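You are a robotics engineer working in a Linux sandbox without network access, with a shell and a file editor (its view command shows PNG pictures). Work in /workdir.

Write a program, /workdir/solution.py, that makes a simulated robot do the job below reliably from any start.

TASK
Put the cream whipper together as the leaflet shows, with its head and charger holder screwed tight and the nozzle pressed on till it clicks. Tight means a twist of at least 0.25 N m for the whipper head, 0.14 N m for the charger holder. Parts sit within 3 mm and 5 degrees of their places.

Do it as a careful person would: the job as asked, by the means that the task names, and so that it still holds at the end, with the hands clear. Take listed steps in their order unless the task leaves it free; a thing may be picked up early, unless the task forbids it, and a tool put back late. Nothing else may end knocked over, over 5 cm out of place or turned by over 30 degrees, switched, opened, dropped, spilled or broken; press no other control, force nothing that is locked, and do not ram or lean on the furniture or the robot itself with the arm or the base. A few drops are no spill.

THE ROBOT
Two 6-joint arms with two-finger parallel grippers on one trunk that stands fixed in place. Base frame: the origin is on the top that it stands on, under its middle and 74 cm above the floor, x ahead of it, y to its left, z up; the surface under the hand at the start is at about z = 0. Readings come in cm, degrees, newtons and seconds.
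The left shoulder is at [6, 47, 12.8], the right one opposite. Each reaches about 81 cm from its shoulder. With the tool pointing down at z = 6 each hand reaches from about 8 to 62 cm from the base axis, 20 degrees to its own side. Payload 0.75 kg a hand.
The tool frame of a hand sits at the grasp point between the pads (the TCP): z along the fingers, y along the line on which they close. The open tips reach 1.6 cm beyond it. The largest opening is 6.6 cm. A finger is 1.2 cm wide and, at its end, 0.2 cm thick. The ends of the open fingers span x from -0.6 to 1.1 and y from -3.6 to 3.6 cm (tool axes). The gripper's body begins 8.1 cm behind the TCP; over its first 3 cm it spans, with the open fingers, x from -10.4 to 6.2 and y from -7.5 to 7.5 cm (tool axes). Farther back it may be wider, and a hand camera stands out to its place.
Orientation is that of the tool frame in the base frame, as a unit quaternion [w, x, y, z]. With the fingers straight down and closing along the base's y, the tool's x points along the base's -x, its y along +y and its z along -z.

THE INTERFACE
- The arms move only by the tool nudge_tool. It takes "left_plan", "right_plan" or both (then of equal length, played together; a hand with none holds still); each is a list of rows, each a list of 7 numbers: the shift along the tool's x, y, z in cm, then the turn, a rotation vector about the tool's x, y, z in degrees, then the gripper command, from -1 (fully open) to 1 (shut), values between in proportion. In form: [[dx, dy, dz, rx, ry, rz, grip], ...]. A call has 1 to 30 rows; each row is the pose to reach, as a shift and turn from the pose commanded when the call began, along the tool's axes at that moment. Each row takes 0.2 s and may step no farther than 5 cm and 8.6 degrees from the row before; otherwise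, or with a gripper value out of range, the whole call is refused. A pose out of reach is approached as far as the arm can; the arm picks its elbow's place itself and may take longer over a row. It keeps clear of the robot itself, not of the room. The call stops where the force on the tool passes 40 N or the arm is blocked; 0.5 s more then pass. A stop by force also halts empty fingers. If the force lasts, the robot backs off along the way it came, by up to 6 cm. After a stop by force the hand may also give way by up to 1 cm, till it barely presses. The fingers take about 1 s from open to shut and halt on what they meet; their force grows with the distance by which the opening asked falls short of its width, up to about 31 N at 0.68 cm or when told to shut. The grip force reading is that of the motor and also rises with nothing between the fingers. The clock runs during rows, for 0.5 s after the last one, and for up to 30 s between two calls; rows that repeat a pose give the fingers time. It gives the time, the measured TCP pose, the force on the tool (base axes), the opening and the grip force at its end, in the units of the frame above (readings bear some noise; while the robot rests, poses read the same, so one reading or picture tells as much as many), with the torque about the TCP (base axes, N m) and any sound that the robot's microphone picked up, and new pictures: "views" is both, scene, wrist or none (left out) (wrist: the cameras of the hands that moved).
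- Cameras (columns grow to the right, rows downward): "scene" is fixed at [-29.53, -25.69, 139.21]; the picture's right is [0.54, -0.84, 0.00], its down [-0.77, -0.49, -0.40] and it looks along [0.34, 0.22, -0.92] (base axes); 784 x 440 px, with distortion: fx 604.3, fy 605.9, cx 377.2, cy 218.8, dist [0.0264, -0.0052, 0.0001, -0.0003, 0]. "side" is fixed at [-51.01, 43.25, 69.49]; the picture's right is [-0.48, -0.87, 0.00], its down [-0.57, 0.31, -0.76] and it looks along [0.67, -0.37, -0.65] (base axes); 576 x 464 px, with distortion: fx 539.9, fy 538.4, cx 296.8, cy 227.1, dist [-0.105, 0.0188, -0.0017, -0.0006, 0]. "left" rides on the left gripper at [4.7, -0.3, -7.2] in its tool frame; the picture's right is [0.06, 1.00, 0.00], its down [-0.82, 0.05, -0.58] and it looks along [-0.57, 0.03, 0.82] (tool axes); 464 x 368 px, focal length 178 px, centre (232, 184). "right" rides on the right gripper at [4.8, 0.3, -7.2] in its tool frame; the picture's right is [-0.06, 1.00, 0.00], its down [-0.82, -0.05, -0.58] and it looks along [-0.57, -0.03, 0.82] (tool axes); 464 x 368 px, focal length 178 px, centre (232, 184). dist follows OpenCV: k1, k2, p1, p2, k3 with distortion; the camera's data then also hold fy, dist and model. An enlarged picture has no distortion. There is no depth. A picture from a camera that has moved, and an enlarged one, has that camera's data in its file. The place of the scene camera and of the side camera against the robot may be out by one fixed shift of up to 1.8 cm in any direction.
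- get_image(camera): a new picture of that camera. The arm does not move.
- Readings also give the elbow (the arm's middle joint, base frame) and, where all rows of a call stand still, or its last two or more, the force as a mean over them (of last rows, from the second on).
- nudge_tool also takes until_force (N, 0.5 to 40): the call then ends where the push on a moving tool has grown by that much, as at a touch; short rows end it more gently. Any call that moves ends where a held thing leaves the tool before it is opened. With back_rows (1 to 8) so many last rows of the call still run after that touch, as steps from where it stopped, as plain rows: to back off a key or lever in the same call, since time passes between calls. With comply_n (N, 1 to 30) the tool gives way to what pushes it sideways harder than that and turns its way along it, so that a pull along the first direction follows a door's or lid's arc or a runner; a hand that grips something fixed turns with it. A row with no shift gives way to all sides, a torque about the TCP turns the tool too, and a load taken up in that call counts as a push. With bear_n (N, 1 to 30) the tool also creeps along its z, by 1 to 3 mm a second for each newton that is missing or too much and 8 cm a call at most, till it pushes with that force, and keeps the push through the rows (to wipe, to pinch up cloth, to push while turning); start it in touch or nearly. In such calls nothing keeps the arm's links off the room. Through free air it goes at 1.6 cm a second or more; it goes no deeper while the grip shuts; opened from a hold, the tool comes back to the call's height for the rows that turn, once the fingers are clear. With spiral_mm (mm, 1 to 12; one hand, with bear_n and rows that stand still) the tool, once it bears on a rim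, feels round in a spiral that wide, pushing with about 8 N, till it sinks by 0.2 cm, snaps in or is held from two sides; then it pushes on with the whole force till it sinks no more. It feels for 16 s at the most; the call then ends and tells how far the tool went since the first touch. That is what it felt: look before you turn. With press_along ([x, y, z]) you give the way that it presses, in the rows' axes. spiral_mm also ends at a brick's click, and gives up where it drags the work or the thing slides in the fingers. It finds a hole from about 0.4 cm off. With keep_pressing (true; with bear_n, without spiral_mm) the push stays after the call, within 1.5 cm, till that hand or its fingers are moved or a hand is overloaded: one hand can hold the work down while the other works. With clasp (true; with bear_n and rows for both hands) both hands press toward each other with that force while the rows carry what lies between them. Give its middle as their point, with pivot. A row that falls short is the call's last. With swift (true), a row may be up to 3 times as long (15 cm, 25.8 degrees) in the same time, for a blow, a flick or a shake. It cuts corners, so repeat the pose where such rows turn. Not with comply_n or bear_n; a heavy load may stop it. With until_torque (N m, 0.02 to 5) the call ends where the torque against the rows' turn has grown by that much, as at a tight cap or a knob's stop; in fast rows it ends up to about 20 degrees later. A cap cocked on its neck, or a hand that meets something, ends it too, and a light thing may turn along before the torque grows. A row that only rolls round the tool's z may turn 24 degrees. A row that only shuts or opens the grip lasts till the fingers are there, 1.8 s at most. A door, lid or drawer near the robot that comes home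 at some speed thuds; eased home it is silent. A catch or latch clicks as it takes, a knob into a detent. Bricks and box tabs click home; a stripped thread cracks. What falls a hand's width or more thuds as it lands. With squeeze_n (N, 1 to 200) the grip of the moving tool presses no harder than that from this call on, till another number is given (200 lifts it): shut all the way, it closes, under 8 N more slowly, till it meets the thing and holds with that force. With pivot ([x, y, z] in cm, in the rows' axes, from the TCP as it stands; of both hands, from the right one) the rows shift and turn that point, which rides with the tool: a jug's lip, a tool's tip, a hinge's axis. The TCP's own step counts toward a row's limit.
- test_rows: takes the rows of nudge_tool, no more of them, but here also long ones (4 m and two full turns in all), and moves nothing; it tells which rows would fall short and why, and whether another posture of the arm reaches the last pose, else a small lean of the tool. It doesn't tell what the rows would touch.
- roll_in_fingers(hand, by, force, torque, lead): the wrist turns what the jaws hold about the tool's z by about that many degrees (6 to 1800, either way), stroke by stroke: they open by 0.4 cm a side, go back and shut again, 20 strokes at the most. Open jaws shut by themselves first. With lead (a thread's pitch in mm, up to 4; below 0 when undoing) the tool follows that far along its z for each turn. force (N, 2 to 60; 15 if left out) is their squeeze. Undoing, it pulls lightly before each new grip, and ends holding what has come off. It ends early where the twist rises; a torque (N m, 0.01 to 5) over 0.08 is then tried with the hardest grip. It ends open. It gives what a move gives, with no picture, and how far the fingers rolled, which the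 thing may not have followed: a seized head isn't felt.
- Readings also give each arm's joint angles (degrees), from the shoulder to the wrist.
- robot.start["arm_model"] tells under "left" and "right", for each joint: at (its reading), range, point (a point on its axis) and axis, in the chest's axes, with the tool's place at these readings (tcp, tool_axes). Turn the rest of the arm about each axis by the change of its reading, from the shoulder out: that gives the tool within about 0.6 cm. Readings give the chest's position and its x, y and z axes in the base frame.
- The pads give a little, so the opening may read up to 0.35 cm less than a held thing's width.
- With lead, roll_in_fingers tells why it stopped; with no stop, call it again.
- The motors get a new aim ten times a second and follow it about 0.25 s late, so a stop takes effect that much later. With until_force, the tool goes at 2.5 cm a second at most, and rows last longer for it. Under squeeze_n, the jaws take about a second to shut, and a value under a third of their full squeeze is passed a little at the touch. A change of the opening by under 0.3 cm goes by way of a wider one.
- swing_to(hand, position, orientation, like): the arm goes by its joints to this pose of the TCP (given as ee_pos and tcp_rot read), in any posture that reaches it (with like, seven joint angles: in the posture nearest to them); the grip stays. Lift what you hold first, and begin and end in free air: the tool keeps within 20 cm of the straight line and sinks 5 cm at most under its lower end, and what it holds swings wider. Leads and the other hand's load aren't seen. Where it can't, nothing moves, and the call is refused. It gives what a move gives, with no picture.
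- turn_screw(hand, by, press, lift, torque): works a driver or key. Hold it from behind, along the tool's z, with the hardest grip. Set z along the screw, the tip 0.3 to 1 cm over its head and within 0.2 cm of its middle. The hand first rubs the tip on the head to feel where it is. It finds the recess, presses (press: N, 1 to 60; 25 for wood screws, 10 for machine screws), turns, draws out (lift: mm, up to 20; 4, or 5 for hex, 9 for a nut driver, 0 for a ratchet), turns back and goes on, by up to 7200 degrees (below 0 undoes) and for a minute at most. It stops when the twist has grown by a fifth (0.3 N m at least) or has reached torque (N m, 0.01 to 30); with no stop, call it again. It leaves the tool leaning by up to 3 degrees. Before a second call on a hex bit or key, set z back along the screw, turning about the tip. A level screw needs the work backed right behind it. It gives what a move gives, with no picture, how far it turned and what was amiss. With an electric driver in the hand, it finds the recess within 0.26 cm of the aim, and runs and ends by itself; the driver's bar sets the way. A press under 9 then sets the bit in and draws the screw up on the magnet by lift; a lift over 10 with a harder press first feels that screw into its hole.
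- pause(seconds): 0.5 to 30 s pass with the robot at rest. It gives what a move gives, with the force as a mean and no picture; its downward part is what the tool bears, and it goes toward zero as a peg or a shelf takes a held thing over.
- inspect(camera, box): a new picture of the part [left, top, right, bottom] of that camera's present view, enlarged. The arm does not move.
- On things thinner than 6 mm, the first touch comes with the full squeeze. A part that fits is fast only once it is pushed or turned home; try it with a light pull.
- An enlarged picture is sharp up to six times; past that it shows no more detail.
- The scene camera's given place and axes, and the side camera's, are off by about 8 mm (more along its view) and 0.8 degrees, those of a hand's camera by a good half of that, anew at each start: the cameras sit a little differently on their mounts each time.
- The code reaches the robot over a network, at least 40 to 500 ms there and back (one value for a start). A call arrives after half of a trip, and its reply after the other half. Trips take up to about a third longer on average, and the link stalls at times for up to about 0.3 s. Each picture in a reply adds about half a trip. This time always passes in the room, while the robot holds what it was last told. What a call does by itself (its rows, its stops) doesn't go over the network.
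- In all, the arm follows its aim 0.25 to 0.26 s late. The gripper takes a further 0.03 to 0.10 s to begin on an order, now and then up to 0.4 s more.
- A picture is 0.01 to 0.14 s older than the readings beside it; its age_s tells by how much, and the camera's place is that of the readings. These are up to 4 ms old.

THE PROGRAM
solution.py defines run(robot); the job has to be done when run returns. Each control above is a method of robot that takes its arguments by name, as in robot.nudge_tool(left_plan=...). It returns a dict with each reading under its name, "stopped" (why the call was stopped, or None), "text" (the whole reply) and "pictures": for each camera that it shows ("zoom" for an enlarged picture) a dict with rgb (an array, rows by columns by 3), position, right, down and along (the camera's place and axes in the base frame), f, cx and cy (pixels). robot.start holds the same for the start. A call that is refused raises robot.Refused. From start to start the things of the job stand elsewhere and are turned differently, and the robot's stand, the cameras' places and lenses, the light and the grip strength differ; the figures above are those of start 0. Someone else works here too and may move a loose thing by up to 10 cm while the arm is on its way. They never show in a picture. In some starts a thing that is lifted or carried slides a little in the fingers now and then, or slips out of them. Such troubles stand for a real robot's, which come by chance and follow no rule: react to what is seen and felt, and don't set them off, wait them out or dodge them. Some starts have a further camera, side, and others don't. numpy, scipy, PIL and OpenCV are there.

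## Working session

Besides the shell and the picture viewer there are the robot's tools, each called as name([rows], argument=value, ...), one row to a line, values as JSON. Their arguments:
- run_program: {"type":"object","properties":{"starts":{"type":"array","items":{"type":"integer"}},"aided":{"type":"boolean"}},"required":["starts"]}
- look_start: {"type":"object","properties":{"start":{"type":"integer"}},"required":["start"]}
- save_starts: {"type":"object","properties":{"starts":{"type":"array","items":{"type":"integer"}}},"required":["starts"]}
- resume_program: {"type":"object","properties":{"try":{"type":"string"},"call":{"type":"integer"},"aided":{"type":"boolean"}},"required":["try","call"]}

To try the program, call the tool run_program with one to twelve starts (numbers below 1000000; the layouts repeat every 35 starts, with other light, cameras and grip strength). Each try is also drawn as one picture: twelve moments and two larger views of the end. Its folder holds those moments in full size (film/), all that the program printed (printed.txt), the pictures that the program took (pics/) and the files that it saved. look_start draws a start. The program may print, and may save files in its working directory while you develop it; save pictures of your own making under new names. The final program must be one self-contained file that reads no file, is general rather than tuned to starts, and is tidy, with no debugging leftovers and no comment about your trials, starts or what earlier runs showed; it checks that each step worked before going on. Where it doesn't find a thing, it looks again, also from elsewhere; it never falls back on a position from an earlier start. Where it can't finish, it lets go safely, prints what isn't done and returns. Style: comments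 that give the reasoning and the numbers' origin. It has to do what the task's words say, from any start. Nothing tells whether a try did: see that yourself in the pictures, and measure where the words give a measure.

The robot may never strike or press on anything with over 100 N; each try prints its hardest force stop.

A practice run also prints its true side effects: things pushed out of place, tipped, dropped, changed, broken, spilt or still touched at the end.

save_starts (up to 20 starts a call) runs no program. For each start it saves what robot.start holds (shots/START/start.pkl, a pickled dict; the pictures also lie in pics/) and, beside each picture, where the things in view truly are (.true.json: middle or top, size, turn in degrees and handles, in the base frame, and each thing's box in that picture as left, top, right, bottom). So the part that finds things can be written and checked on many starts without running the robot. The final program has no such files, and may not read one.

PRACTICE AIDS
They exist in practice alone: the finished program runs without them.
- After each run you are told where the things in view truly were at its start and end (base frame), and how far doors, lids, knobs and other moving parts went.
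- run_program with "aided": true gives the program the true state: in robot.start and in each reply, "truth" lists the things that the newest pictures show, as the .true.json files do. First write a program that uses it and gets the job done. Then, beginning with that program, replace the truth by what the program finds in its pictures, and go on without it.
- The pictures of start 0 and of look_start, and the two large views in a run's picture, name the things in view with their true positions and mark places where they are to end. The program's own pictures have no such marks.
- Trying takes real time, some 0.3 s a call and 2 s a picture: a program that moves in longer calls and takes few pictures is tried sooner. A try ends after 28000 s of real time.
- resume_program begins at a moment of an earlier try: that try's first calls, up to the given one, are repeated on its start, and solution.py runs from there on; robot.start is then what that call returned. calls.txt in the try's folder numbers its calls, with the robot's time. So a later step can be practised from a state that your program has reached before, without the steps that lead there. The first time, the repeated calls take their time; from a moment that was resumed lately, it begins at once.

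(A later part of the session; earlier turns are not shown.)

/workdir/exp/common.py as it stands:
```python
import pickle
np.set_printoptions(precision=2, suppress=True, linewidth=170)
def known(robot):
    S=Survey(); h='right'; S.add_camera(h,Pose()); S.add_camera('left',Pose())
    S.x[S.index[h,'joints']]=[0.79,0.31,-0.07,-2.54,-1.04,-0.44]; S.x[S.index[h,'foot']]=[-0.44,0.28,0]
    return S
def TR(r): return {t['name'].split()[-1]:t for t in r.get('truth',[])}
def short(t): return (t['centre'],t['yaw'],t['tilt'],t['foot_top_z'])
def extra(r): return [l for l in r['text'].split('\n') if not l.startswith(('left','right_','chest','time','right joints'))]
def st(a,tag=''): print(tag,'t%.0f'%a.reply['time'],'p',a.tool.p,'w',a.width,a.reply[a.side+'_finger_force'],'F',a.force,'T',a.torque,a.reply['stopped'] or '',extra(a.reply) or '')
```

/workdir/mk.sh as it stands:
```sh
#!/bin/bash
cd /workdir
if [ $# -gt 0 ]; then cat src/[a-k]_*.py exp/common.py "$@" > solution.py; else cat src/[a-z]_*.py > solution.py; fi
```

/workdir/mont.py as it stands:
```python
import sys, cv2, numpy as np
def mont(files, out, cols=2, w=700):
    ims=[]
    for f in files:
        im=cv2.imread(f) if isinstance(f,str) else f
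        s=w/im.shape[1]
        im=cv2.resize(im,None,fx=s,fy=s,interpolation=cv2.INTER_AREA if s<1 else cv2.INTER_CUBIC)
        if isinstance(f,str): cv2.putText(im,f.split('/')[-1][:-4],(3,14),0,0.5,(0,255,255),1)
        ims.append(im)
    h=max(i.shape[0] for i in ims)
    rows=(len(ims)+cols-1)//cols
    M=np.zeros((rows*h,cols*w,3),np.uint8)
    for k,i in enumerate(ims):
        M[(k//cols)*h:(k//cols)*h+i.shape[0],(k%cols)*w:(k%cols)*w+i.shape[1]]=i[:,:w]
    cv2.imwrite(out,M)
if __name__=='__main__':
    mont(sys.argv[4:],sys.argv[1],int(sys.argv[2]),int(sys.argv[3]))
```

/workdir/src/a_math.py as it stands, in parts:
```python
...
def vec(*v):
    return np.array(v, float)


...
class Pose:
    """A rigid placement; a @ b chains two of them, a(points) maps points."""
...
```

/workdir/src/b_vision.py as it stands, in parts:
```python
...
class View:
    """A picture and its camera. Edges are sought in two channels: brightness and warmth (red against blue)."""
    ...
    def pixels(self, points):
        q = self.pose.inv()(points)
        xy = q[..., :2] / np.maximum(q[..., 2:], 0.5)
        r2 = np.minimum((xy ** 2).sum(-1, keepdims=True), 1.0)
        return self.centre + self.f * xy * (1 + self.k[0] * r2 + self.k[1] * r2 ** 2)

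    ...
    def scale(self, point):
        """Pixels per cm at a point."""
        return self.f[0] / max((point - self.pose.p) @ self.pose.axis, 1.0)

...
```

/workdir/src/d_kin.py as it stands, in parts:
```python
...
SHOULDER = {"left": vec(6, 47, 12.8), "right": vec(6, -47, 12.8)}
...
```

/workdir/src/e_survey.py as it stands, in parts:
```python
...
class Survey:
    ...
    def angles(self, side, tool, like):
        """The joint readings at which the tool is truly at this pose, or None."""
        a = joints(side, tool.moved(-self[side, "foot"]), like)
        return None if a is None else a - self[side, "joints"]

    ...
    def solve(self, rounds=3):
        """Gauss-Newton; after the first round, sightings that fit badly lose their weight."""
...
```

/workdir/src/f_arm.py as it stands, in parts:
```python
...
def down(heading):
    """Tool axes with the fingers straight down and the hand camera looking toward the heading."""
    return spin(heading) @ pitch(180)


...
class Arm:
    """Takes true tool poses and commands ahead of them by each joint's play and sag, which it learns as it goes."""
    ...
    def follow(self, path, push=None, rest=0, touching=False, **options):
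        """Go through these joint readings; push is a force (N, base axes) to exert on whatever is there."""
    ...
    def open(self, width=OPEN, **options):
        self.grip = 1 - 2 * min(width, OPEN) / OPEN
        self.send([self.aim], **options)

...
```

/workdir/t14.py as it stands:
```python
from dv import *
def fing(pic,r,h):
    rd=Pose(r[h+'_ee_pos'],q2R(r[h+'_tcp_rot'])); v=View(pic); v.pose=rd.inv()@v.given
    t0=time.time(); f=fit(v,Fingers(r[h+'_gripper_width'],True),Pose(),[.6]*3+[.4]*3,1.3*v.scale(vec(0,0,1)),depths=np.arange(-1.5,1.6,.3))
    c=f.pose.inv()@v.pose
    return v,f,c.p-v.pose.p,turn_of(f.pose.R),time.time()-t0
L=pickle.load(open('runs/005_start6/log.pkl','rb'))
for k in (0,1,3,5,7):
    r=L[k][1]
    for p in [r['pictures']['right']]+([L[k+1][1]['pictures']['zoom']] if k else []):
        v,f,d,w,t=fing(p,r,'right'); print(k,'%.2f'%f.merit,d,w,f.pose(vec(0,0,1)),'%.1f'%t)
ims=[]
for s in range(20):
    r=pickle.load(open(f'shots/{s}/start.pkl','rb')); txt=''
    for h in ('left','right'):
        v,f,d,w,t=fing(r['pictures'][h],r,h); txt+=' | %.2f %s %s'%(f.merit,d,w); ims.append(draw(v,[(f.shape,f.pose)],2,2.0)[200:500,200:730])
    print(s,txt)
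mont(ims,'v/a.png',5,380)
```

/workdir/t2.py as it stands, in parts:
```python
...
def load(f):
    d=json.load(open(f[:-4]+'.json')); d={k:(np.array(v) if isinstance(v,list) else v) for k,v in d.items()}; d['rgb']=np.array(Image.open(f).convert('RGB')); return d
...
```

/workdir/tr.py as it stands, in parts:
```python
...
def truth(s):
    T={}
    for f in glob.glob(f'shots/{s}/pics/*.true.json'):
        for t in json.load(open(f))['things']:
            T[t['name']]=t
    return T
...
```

```bash
cd /workdir
python3 - <<'EOF'
import pickle,json,glob
from mont import mont
mont([f'shots/{s}/pics/000_scene.png' if glob.glob(f'shots/{s}/pics/000_scene.png') else glob.glob(f'shots/{s}/**/*scene.png',recursive=True)[0] for s in (0,1,2,3,4,5,7,8,9,10,11,13)],'v/a.png',3,640)
EOF
cat tr.py; python3 -c "
from tr import *
import pickle
for s in range(20):
    T=truth(s); T=T if isinstance(T,dict) else {t['name']:t for t in T}
    r=pickle.load(open(f'shots/{s}/start.pkl','rb'))
    l=T.get('leaflet',{}); c=T.get('espresso cup',{})
    print(s,l.get('centre'),l.get('yaw'),l.get('size'),'cup',c.get('centre'),'cam',r['pictures']['scene']['position'],r['left_ee_pos'],r['right_ee_pos'])
"
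```

```text
import json,glob,pickle
def truth(s):
    T={}
    for f in glob.glob(f'shots/{s}/pics/*.true.json'):
        for t in json.load(open(f))['things']:
            T[t['name']]=t
    return T
if __name__=='__main__':
  for s in range(20):
    T=truth(s); st=pickle.load(open(f'shots/{s}/start.pkl','rb'))
    print(s, list(st['pictures']), st['left_ee_pos'], st['right_ee_pos'], st['chest position'], st['arm_model']['left']['point'][0])
    for k,t in sorted(T.items()): print('    ',k,t['centre'],t['size'],t['yaw'],t['tilt'])
0 None None None cup [46.0, 36.0, 2.8] cam [-29.53 -25.69 139.21] [29.61, 34.23, 36.65] [30.08, -47.0, 32.51]
1 None None None cup None cam [ 55.7  -10.29 138.36] [32.29, 26.56, 24.99] [30.08, -47.03, 32.52]
2 None None None cup None cam [ 34.23  -5.49 110.89] [39.66, 47.06, 27.1] [30.92, -41.6, 27.66]
3 [43.7, -5.7, 13.3] -88.0 [42.0, 19.3, 26.5] cup [51.0, 31.0, 2.8] cam [-12.25 -24.96  94.83] [33.17, 11.99, 24.89] [34.6, -23.28, 25.01]
4 None None None cup None cam [ 36.19 -19.32 105.56] [32.24, 39.32, 27.3] [30.05, -46.97, 32.51]
5 [42.8, 1.9, 13.3] -99.0 [42.0, 19.3, 26.5] cup [51.0, 31.0, 2.8] cam [-13.17  21.03  92.45] [30.12, 18.53, 25.02] [34.61, -7.05, 24.86]
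6 None None None cup [51.0, 21.0, 2.8] cam [-15.73 -19.38 112.81] [30.07, 47.03, 32.48] [32.72, -48.13, 33.71]
7 None None None cup None cam [ 34.5    8.5  108.77] [35.04, 41.12, 31.91] [30.08, -46.97, 32.49]
8 [39.1, -4.1, 13.3] -106.0 [42.0, 19.3, 26.5] cup [51.0, 31.0, 2.8] cam [-20.36   0.58 111.9 ] [39.64, 46.94, 26.92] [32.56, -40.86, 27.46]
9 None None None cup None cam [  9.9  -24.63  93.56] [31.71, 15.54, 27.7] [27.22, -9.63, 28.36]
10 [39.8, -15.1, 13.3] -79.0 [42.0, 19.3, 26.5] cup [46.0, 26.0, 2.8] cam [-36.78 -20.54 136.35] [30.05, 46.99, 32.51] [24.24, -34.11, 36.49]
11 [41.2, -9.0, 13.3] -95.0 [42.0, 19.3, 26.5] cup [51.0, 21.0, 2.8] cam [-11.87  -6.41 110.02] [30.08, 46.98, 32.51] [24.68, -33.76, 36.66]
12 None None None cup None cam [ 39.47  30.24 105.49] [31.15, 47.79, 32.54] [30.08, -46.98, 32.52]
13 None None None cup None cam [  1.81  -4.82 112.11] [30.01, 47.0, 32.47] [32.88, -47.0, 35.29]
14 None None None cup None cam [ 39.56  17.47 107.4 ] [39.71, 47.12, 30.65] [35.91, -38.02, 31.27]
15 [46.6, 10.0, 13.3] -91.0 [42.0, 19.3, 26.5] cup [51.0, 41.0, 2.8] cam [-18.26  -2.85 106.76] [26.75, 23.21, 33.01] [30.07, -47.0, 32.51]
16 None None None cup None cam [ 37.32   5.99 110.5 ] [39.59, 47.1, 24.54] [41.0, -41.31, 25.05]
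17 [35.3, -2.5, 13.3] -84.0 [42.0, 19.3, 26.5] cup [51.0, 41.0, 2.8] cam [-16.11   5.85  97.95] [34.81, 42.52, 25.05] [28.79, -2.11, 24.78]
18 None None None cup None cam [ 42.31 -27.36 106.35] [39.7, 46.99, 30.84] [37.19, -45.18, 31.39]
19 None None None cup None cam [ 61.76  20.91 137.14] [30.01, 47.07, 32.48] [29.57, -43.32, 34.28]
```

View /workdir/v/a.png

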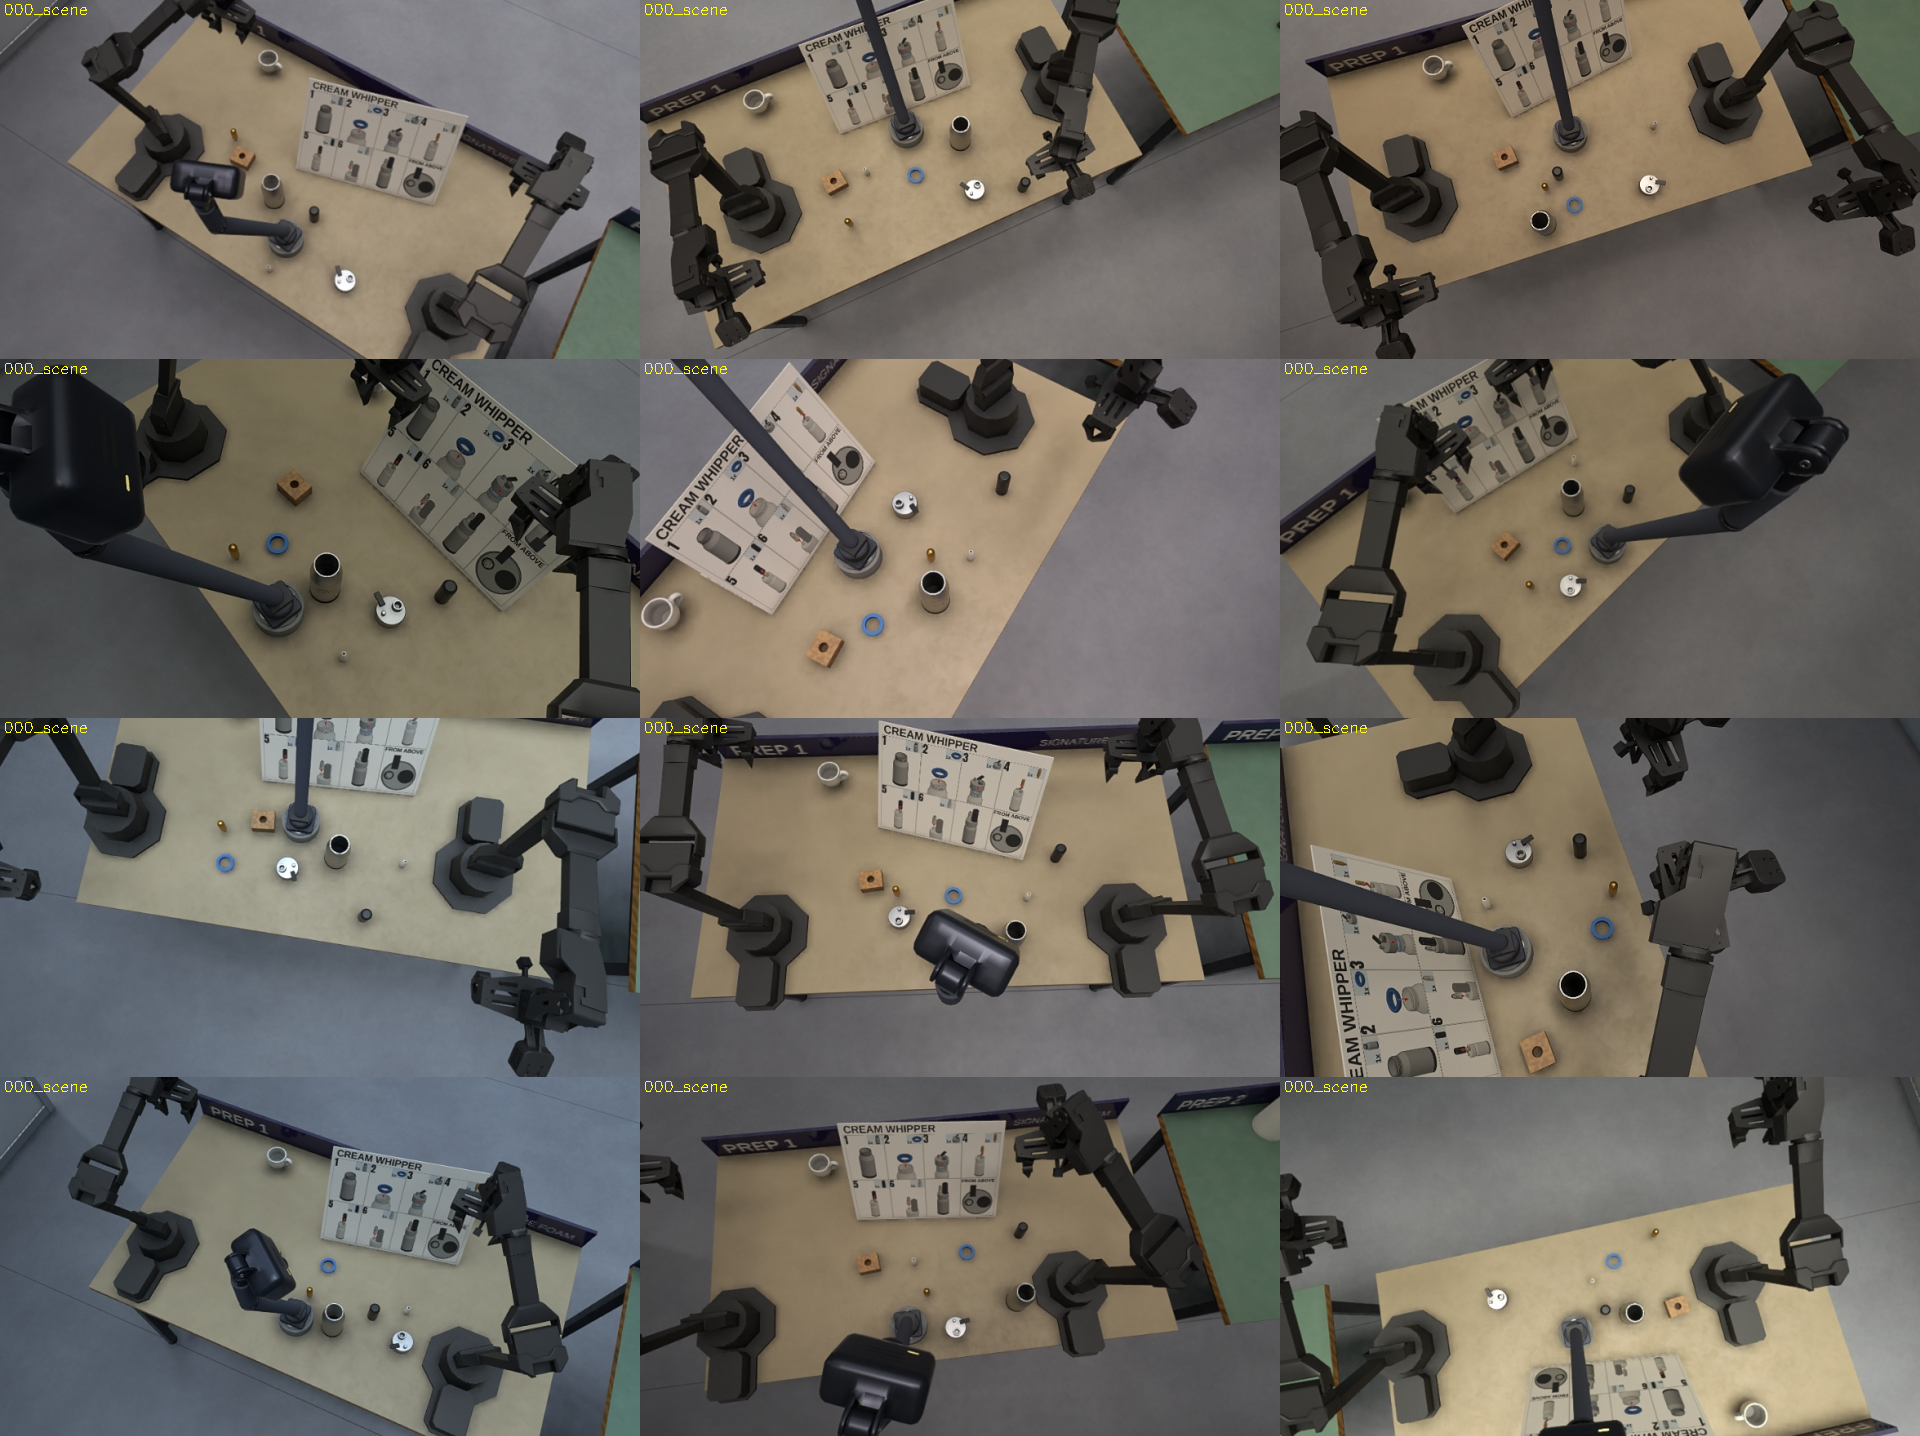

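```bash
cd /workdir; cat > exp/c1.py <<'EOF'
def run(robot):
    S=known(robot); S.x[:]=0; log=[('start',robot.start)]; A={h:Arm(robot,h,S) for h in SHOULDER}
    def swing(a,q):
        n=int(np.ceil(np.abs(q-a.angles).max()/5))+1; a.follow([a.angles+(q-a.angles)*i/n for i in range(1,n+1)])
    park=vec(0,-19,91,0,109,0)
    for a in A.values():
        swing(a,park+vec(a.angles[0],0,0,0,0,a.angles[5])); swing(a,park)
    r=robot.get_image(camera='scene'); log.append(('scene',r)); v=View(r['pictures']['scene'])
    c=v.pixels(np.array([(x,y,z) for x in (-14,38) for y in (-40,40) for z in (0,10)],float)); lo=np.maximum(c.min(0),0); hi=np.minimum(c.max(0),(v.w,v.h))
    z=10/v.scale(vec(12,0,0)); size=vec(v.w,v.h)/z; lap=8*v.scale(vec(12,0,0)); n=np.ceil((hi-lo-lap)/(size-lap)).astype(int); print(n,z)
    for u in np.linspace(lo[0],max(hi[0]-size[0],0),n[0]):
        for w in np.linspace(lo[1],max(hi[1]-size[1],0),n[1]):
            log.append(('tile',robot.inspect(camera='scene',box=[int(u),int(w),int(u+size[0]),int(w+size[1])])))
    for h,a in A.items():
        s=1 if h=='left' else -1
        q=a.solve([Pose((16,s*16,29),down(0))])[0]; swing(a,park+vec(q[0],0,0,0,0,q[5])); swing(a,q); log.append((h,robot.get_image(camera=h),a.angles.copy())); swing(a,park+vec(q[0],0,0,0,0,q[5])); swing(a,park)
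    pickle.dump(log,open('log.pkl','wb'))
EOF
./mk.sh exp/c1.py
```

```text
(no output)
```

run_program(starts=[0,1,2,3,4,5,6,7,8,9], aided=true)

```text
start 0: the program ran to its end; ended at 31 s after 21 calls; force stops 0; side effects: none; picture: runs/020_start0/film.png
truly, at the start (base frame, cm): whipper bottle middle [8.6, 9.9, 6.7], turned 1.0 degrees; whipper gasket middle [-3.2, 28.9, 0.6], turned -168.0 degrees; gas charger middle [18.4, 30.9, 3.3], turned 87.0 degrees; whipper head middle [-0.8, -19.5, 2.2], turned -41.0 degrees; charger holder middle [9.8, -3.1, 3.6], turned -84.0 degrees; whipper nozzle middle [-9.5, -0.7, 2.2], turned -45.0 degrees; espresso cup middle [46.0, 36.0, 2.8], turned -90.0 degrees; charger block middle [14.0, 25.0, 1.6], turned -84.0 degrees
truly, at the end (base frame, cm): whipper bottle middle [8.6, 9.9, 6.7], turned 1.0 degrees; whipper gasket middle [-3.2, 28.9, 0.6], turned -168.0 degrees; gas charger middle [18.4, 30.9, 3.3], turned 87.0 degrees; whipper head middle [-0.8, -19.5, 2.2], turned -41.0 degrees; charger holder middle [9.8, -3.1, 3.6], turned -84.0 degrees; whipper nozzle middle [-9.5, -0.7, 2.2], turned -45.0 degrees; espresso cup middle [46.0, 36.0, 2.8], turned -90.0 degrees; charger block middle [14.0, 25.0, 1.6], turned -84.0 degrees
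[2 3] 2.4338498574335348

start 1: the program ran to its end; ended at 30 s after 21 calls; force stops 0; side effects: none; picture: runs/020_start1/film.png
truly, at the start (base frame, cm): whipper bottle middle [9.1, 13.2, 6.7], turned -127.0 degrees; whipper gasket middle [13.4, -3.0, 0.6], turned 26.0 degrees; gas charger middle [19.2, -25.2, 3.3], turned -78.0 degrees; whipper head middle [24.2, 10.1, 2.2], turned 123.0 degrees; charger holder middle [29.5, 23.5, 3.6], turned -65.0 degrees; whipper nozzle middle [6.9, -15.6, 2.2], turned -89.0 degrees; charger block middle [6.0, -25.0, 1.6], turned 96.0 degrees
truly, at the end (base frame, cm): whipper bottle middle [9.1, 13.2, 6.7], turned -127.0 degrees; whipper gasket middle [13.4, -3.0, 0.6], turned 26.0 degrees; gas charger middle [19.2, -25.2, 3.3], turned -78.0 degrees; whipper head middle [24.2, 10.1, 2.2], turned 123.0 degrees; charger holder middle [29.5, 23.5, 3.6], turned -65.0 degrees; whipper nozzle middle [6.9, -15.6, 2.2], turned -89.0 degrees; charger block middle [6.0, -25.0, 1.6], turned 96.0 degrees
[2 3] 2.4021506963190378

start 2: the program ran to its end; ended at 28 s after 21 calls; force stops 0; side effects: none; picture: runs/020_start2/film.png
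truly, at the start (base frame, cm): whipper bottle middle [22.7, -14.5, 6.7], turned 108.0 degrees; whipper gasket middle [20.0, -5.0, 0.6], turned 110.0 degrees; gas charger middle [13.0, -11.3, 3.3], turned 44.0 degrees; whipper head middle [21.5, 17.7, 2.2], turned -29.0 degrees; charger holder middle [10.5, -6.8, 3.6], turned 100.0 degrees; whipper nozzle middle [4.8, 24.4, 2.2], turned -32.0 degrees
truly, at the end (base frame, cm): whipper bottle middle [22.7, -14.5, 6.7], turned 108.0 degrees; whipper gasket middle [20.0, -5.0, 0.6], turned 110.0 degrees; gas charger middle [13.0, -11.3, 3.3], turned 44.0 degrees; whipper head middle [21.5, 17.7, 2.2], turned -29.0 degrees; charger holder middle [10.5, -6.8, 3.6], turned 100.0 degrees; whipper nozzle middle [4.8, 24.4, 2.2], turned -32.0 degrees
[2 3] 2.453235919496312

start 3: the program ran to its end; ended at 34 s after 19 calls; force stops 0; side effects: none; picture: runs/020_start3/film.png
truly, at the start (base frame, cm): whipper bottle middle [10.3, -1.8, 6.7], turned -49.0 degrees; whipper gasket middle [8.4, 11.9, 0.6], turned 21.0 degrees; gas charger middle [-0.2, 14.6, 3.3], turned -25.0 degrees; whipper head middle [17.0, -13.0, 2.2], turned -11.0 degrees; charger holder middle [27.5, -17.5, 3.6], turned 114.0 degrees; whipper nozzle middle [4.2, -14.7, 2.2], turned 99.0 degrees; leaflet middle [43.7, -5.7, 13.3], turned -88.0 degrees; charger block middle [19.0, 20.0, 1.6], turned -84.0 degrees; espresso cup middle [51.0, 31.0, 2.8], turned -90.0 degrees
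truly, at the end (base frame, cm): whipper bottle middle [10.3, -1.8, 6.7], turned -49.0 degrees; whipper gasket middle [8.4, 11.9, 0.6], turned 21.0 degrees; gas charger middle [-0.2, 14.6, 3.3], turned -25.0 degrees; whipper head middle [17.0, -13.0, 2.2], turned -11.0 degrees; charger holder middle [27.5, -17.5, 3.6], turned 114.0 degrees; whipper nozzle middle [4.2, -14.7, 2.2], turned 99.0 degrees; espresso cup middle [51.0, 31.0, 2.8], turned -90.0 degrees; charger block middle [19.0, 20.0, 1.6], turned -84.0 degrees
[2 2] 1.664313272337284

start 4: the program ran to its end; ended at 33 s after 19 calls; force stops 0; side effects: none; picture: runs/020_start4/film.png
truly, at the start (base frame, cm): whipper bottle middle [19.4, 0.8, 6.7], turned 87.0 degrees; whipper gasket middle [11.2, -10.8, 0.6], turned 159.0 degrees; gas charger middle [14.0, 7.8, 3.3], turned 143.0 degrees; whipper head middle [2.4, 15.1, 2.2], turned -118.0 degrees; charger holder middle [18.5, 31.1, 3.6], turned -49.0 degrees; whipper nozzle middle [20.9, 12.8, 2.2], turned 57.0 degrees
truly, at the end (base frame, cm): whipper bottle middle [19.4, 0.8, 6.7], turned 87.0 degrees; whipper gasket middle [11.2, -10.8, 0.6], turned 159.0 degrees; gas charger middle [14.0, 7.8, 3.3], turned 143.0 degrees; whipper head middle [2.4, 15.1, 2.2], turned -118.0 degrees; charger holder middle [18.5, 31.1, 3.6], turned -49.0 degrees; whipper nozzle middle [20.9, 12.8, 2.2], turned 57.0 degrees
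[2 2] 1.8012422833107629

start 5: the program ran to its end; ended at 40 s after 21 calls; force stops 0; side effects: none; picture: runs/020_start5/film.png
truly, at the start (base frame, cm): whipper bottle middle [14.9, -1.4, 6.7], turned -131.0 degrees; whipper gasket middle [8.6, 8.8, 0.6], turned -119.0 degrees; gas charger middle [5.9, 22.2, 3.3], turned 142.0 degrees; whipper head middle [-1.6, 14.3, 2.2], turned 136.0 degrees; charger holder middle [5.9, -14.1, 3.6], turned 143.0 degrees; whipper nozzle middle [24.4, -10.8, 2.2], turned -93.0 degrees; leaflet middle [42.8, 1.9, 13.3], turned -99.0 degrees; charger block middle [19.0, 20.0, 1.6], turned -84.0 degrees; espresso cup middle [51.0, 31.0, 2.8], turned -90.0 degrees
truly, at the end (base frame, cm): whipper bottle middle [14.9, -1.4, 6.7], turned -131.0 degrees; whipper gasket middle [8.6, 8.8, 0.6], turned -119.0 degrees; gas charger middle [5.9, 22.2, 3.3], turned 142.0 degrees; whipper head middle [-1.6, 14.3, 2.2], turned 136.0 degrees; charger holder middle [5.9, -14.1, 3.6], turned 143.0 degrees; whipper nozzle middle [24.4, -10.8, 2.2], turned -93.0 degrees; espresso cup middle [51.0, 31.0, 2.8], turned -90.0 degrees; charger block middle [19.0, 20.0, 1.6], turned -84.0 degrees
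[2 3] 2.2738559904892828

start 6: the program ran to its end; ended at 27 s after 19 calls; force stops 0; side effects: none; picture: runs/020_start6/film.png
truly, at the start (base frame, cm): whipper bottle middle [14.6, -20.1, 6.7], turned -94.0 degrees; whipper gasket middle [23.6, -13.4, 0.6], turned 18.0 degrees; gas charger middle [9.3, 6.2, 3.3], turned -153.0 degrees; whipper head middle [-2.4, -19.5, 2.2], turned 170.0 degrees; charger holder middle [4.7, -10.9, 3.6], turned -18.0 degrees; whipper nozzle middle [24.1, -1.0, 2.2], turned -99.0 degrees; espresso cup middle [51.0, 21.0, 2.8], turned -90.0 degrees
truly, at the end (base frame, cm): whipper bottle middle [14.6, -20.1, 6.7], turned -94.0 degrees; whipper gasket middle [23.6, -13.4, 0.6], turned 18.0 degrees; gas charger middle [9.3, 6.2, 3.3], turned -153.0 degrees; whipper head middle [-2.4, -19.5, 2.2], turned 170.0 degrees; charger holder middle [4.7, -10.9, 3.6], turned -18.0 degrees; whipper nozzle middle [24.1, -1.0, 2.2], turned -99.0 degrees; leaflet middle [45.6, -13.0, 13.3], turned -87.0 degrees; espresso cup middle [51.0, 21.0, 2.8], turned -90.0 degrees
[2 2] 2.79172692967859

start 7: the program ran to its end; ended at 29 s after 19 calls; force stops 0; side effects: none; picture: runs/020_start7/film.png
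truly, at the start (base frame, cm): whipper bottle middle [7.5, 10.6, 6.7], turned 117.0 degrees; whipper gasket middle [13.6, -18.2, 0.6], turned -114.0 degrees; gas charger middle [4.7, -20.1, 3.3], turned -105.0 degrees; whipper head middle [13.3, -1.3, 2.2], turned -66.0 degrees; charger holder middle [22.0, 19.9, 3.6], turned -66.0 degrees; whipper nozzle middle [6.7, 28.2, 2.2], turned -31.0 degrees
truly, at the end (base frame, cm): whipper bottle middle [7.5, 10.6, 6.7], turned 117.0 degrees; whipper gasket middle [13.6, -18.2, 0.6], turned -114.0 degrees; gas charger middle [4.7, -20.1, 3.3], turned -105.0 degrees; whipper head middle [13.3, -1.3, 2.2], turned -66.0 degrees; charger holder middle [22.0, 19.9, 3.6], turned -66.0 degrees; whipper nozzle middle [6.7, 28.2, 2.2], turned -31.0 degrees
[2 2] 2.2137539061035865

start 8: the program ran to its end; ended at 29 s after 19 calls; force stops 0; side effects: none; picture: runs/020_start8/film.png
truly, at the start (base frame, cm): whipper bottle middle [1.4, -16.0, 6.7], turned 131.0 degrees; whipper gasket middle [14.3, -2.0, 0.6], turned -76.0 degrees; gas charger middle [15.2, 13.0, 3.3], turned 21.0 degrees; whipper head middle [8.5, 11.7, 2.2], turned 177.0 degrees; charger holder middle [24.5, -30.8, 3.6], turned 133.0 degrees; whipper nozzle middle [13.0, -21.7, 2.2], turned -160.0 degrees; espresso cup middle [51.0, 31.0, 2.8], turned -90.0 degrees; leaflet middle [39.1, -4.1, 13.3], turned -106.0 degrees; charger block middle [19.0, 20.0, 1.6], turned -84.0 degrees
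truly, at the end (base frame, cm): whipper bottle middle [1.4, -16.0, 6.7], turned 131.0 degrees; whipper gasket middle [14.3, -2.0, 0.6], turned -76.0 degrees; gas charger middle [15.2, 13.0, 3.3], turned 21.0 degrees; whipper head middle [8.5, 11.7, 2.2], turned 177.0 degrees; charger holder middle [24.5, -30.8, 3.6], turned 133.0 degrees; whipper nozzle middle [13.0, -21.7, 2.2], turned -160.0 degrees; espresso cup middle [51.0, 31.0, 2.8], turned -90.0 degrees; charger block middle [19.0, 20.0, 1.6], turned -84.0 degrees
[2 2] 2.212320214703163

start 9: the program ran to its end; ended at 35 s after 19 calls; force stops 0; side effects: none; picture: runs/020_start9/film.png
truly, at the start (base frame, cm): whipper bottle middle [10.6, -11.9, 6.7], turned -111.0 degrees; whipper gasket middle [19.7, -0.5, 0.6], turned -106.0 degrees; gas charger middle [24.1, 6.1, 3.3], turned 128.0 degrees; whipper head middle [8.2, 20.7, 2.2], turned -77.0 degrees; charger holder middle [20.4, 17.5, 3.6], turned -70.0 degrees; whipper nozzle middle [-1.6, 11.5, 2.2], turned -71.0 degrees; charger block middle [1.0, -20.0, 1.6], turned 96.0 degrees
truly, at the end (base frame, cm): whipper bottle middle [10.6, -11.9, 6.7], turned -111.0 degrees; whipper gasket middle [19.7, -0.5, 0.6], turned -106.0 degrees; gas charger middle [24.1, 6.1, 3.3], turned 128.0 degrees; whipper head middle [8.2, 20.7, 2.2], turned -77.0 degrees; charger holder middle [20.4, 17.5, 3.6], turned -70.0 degrees; whipper nozzle middle [-1.6, 11.5, 2.2], turned -71.0 degrees
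[2 2] 1.6960008165546883
```

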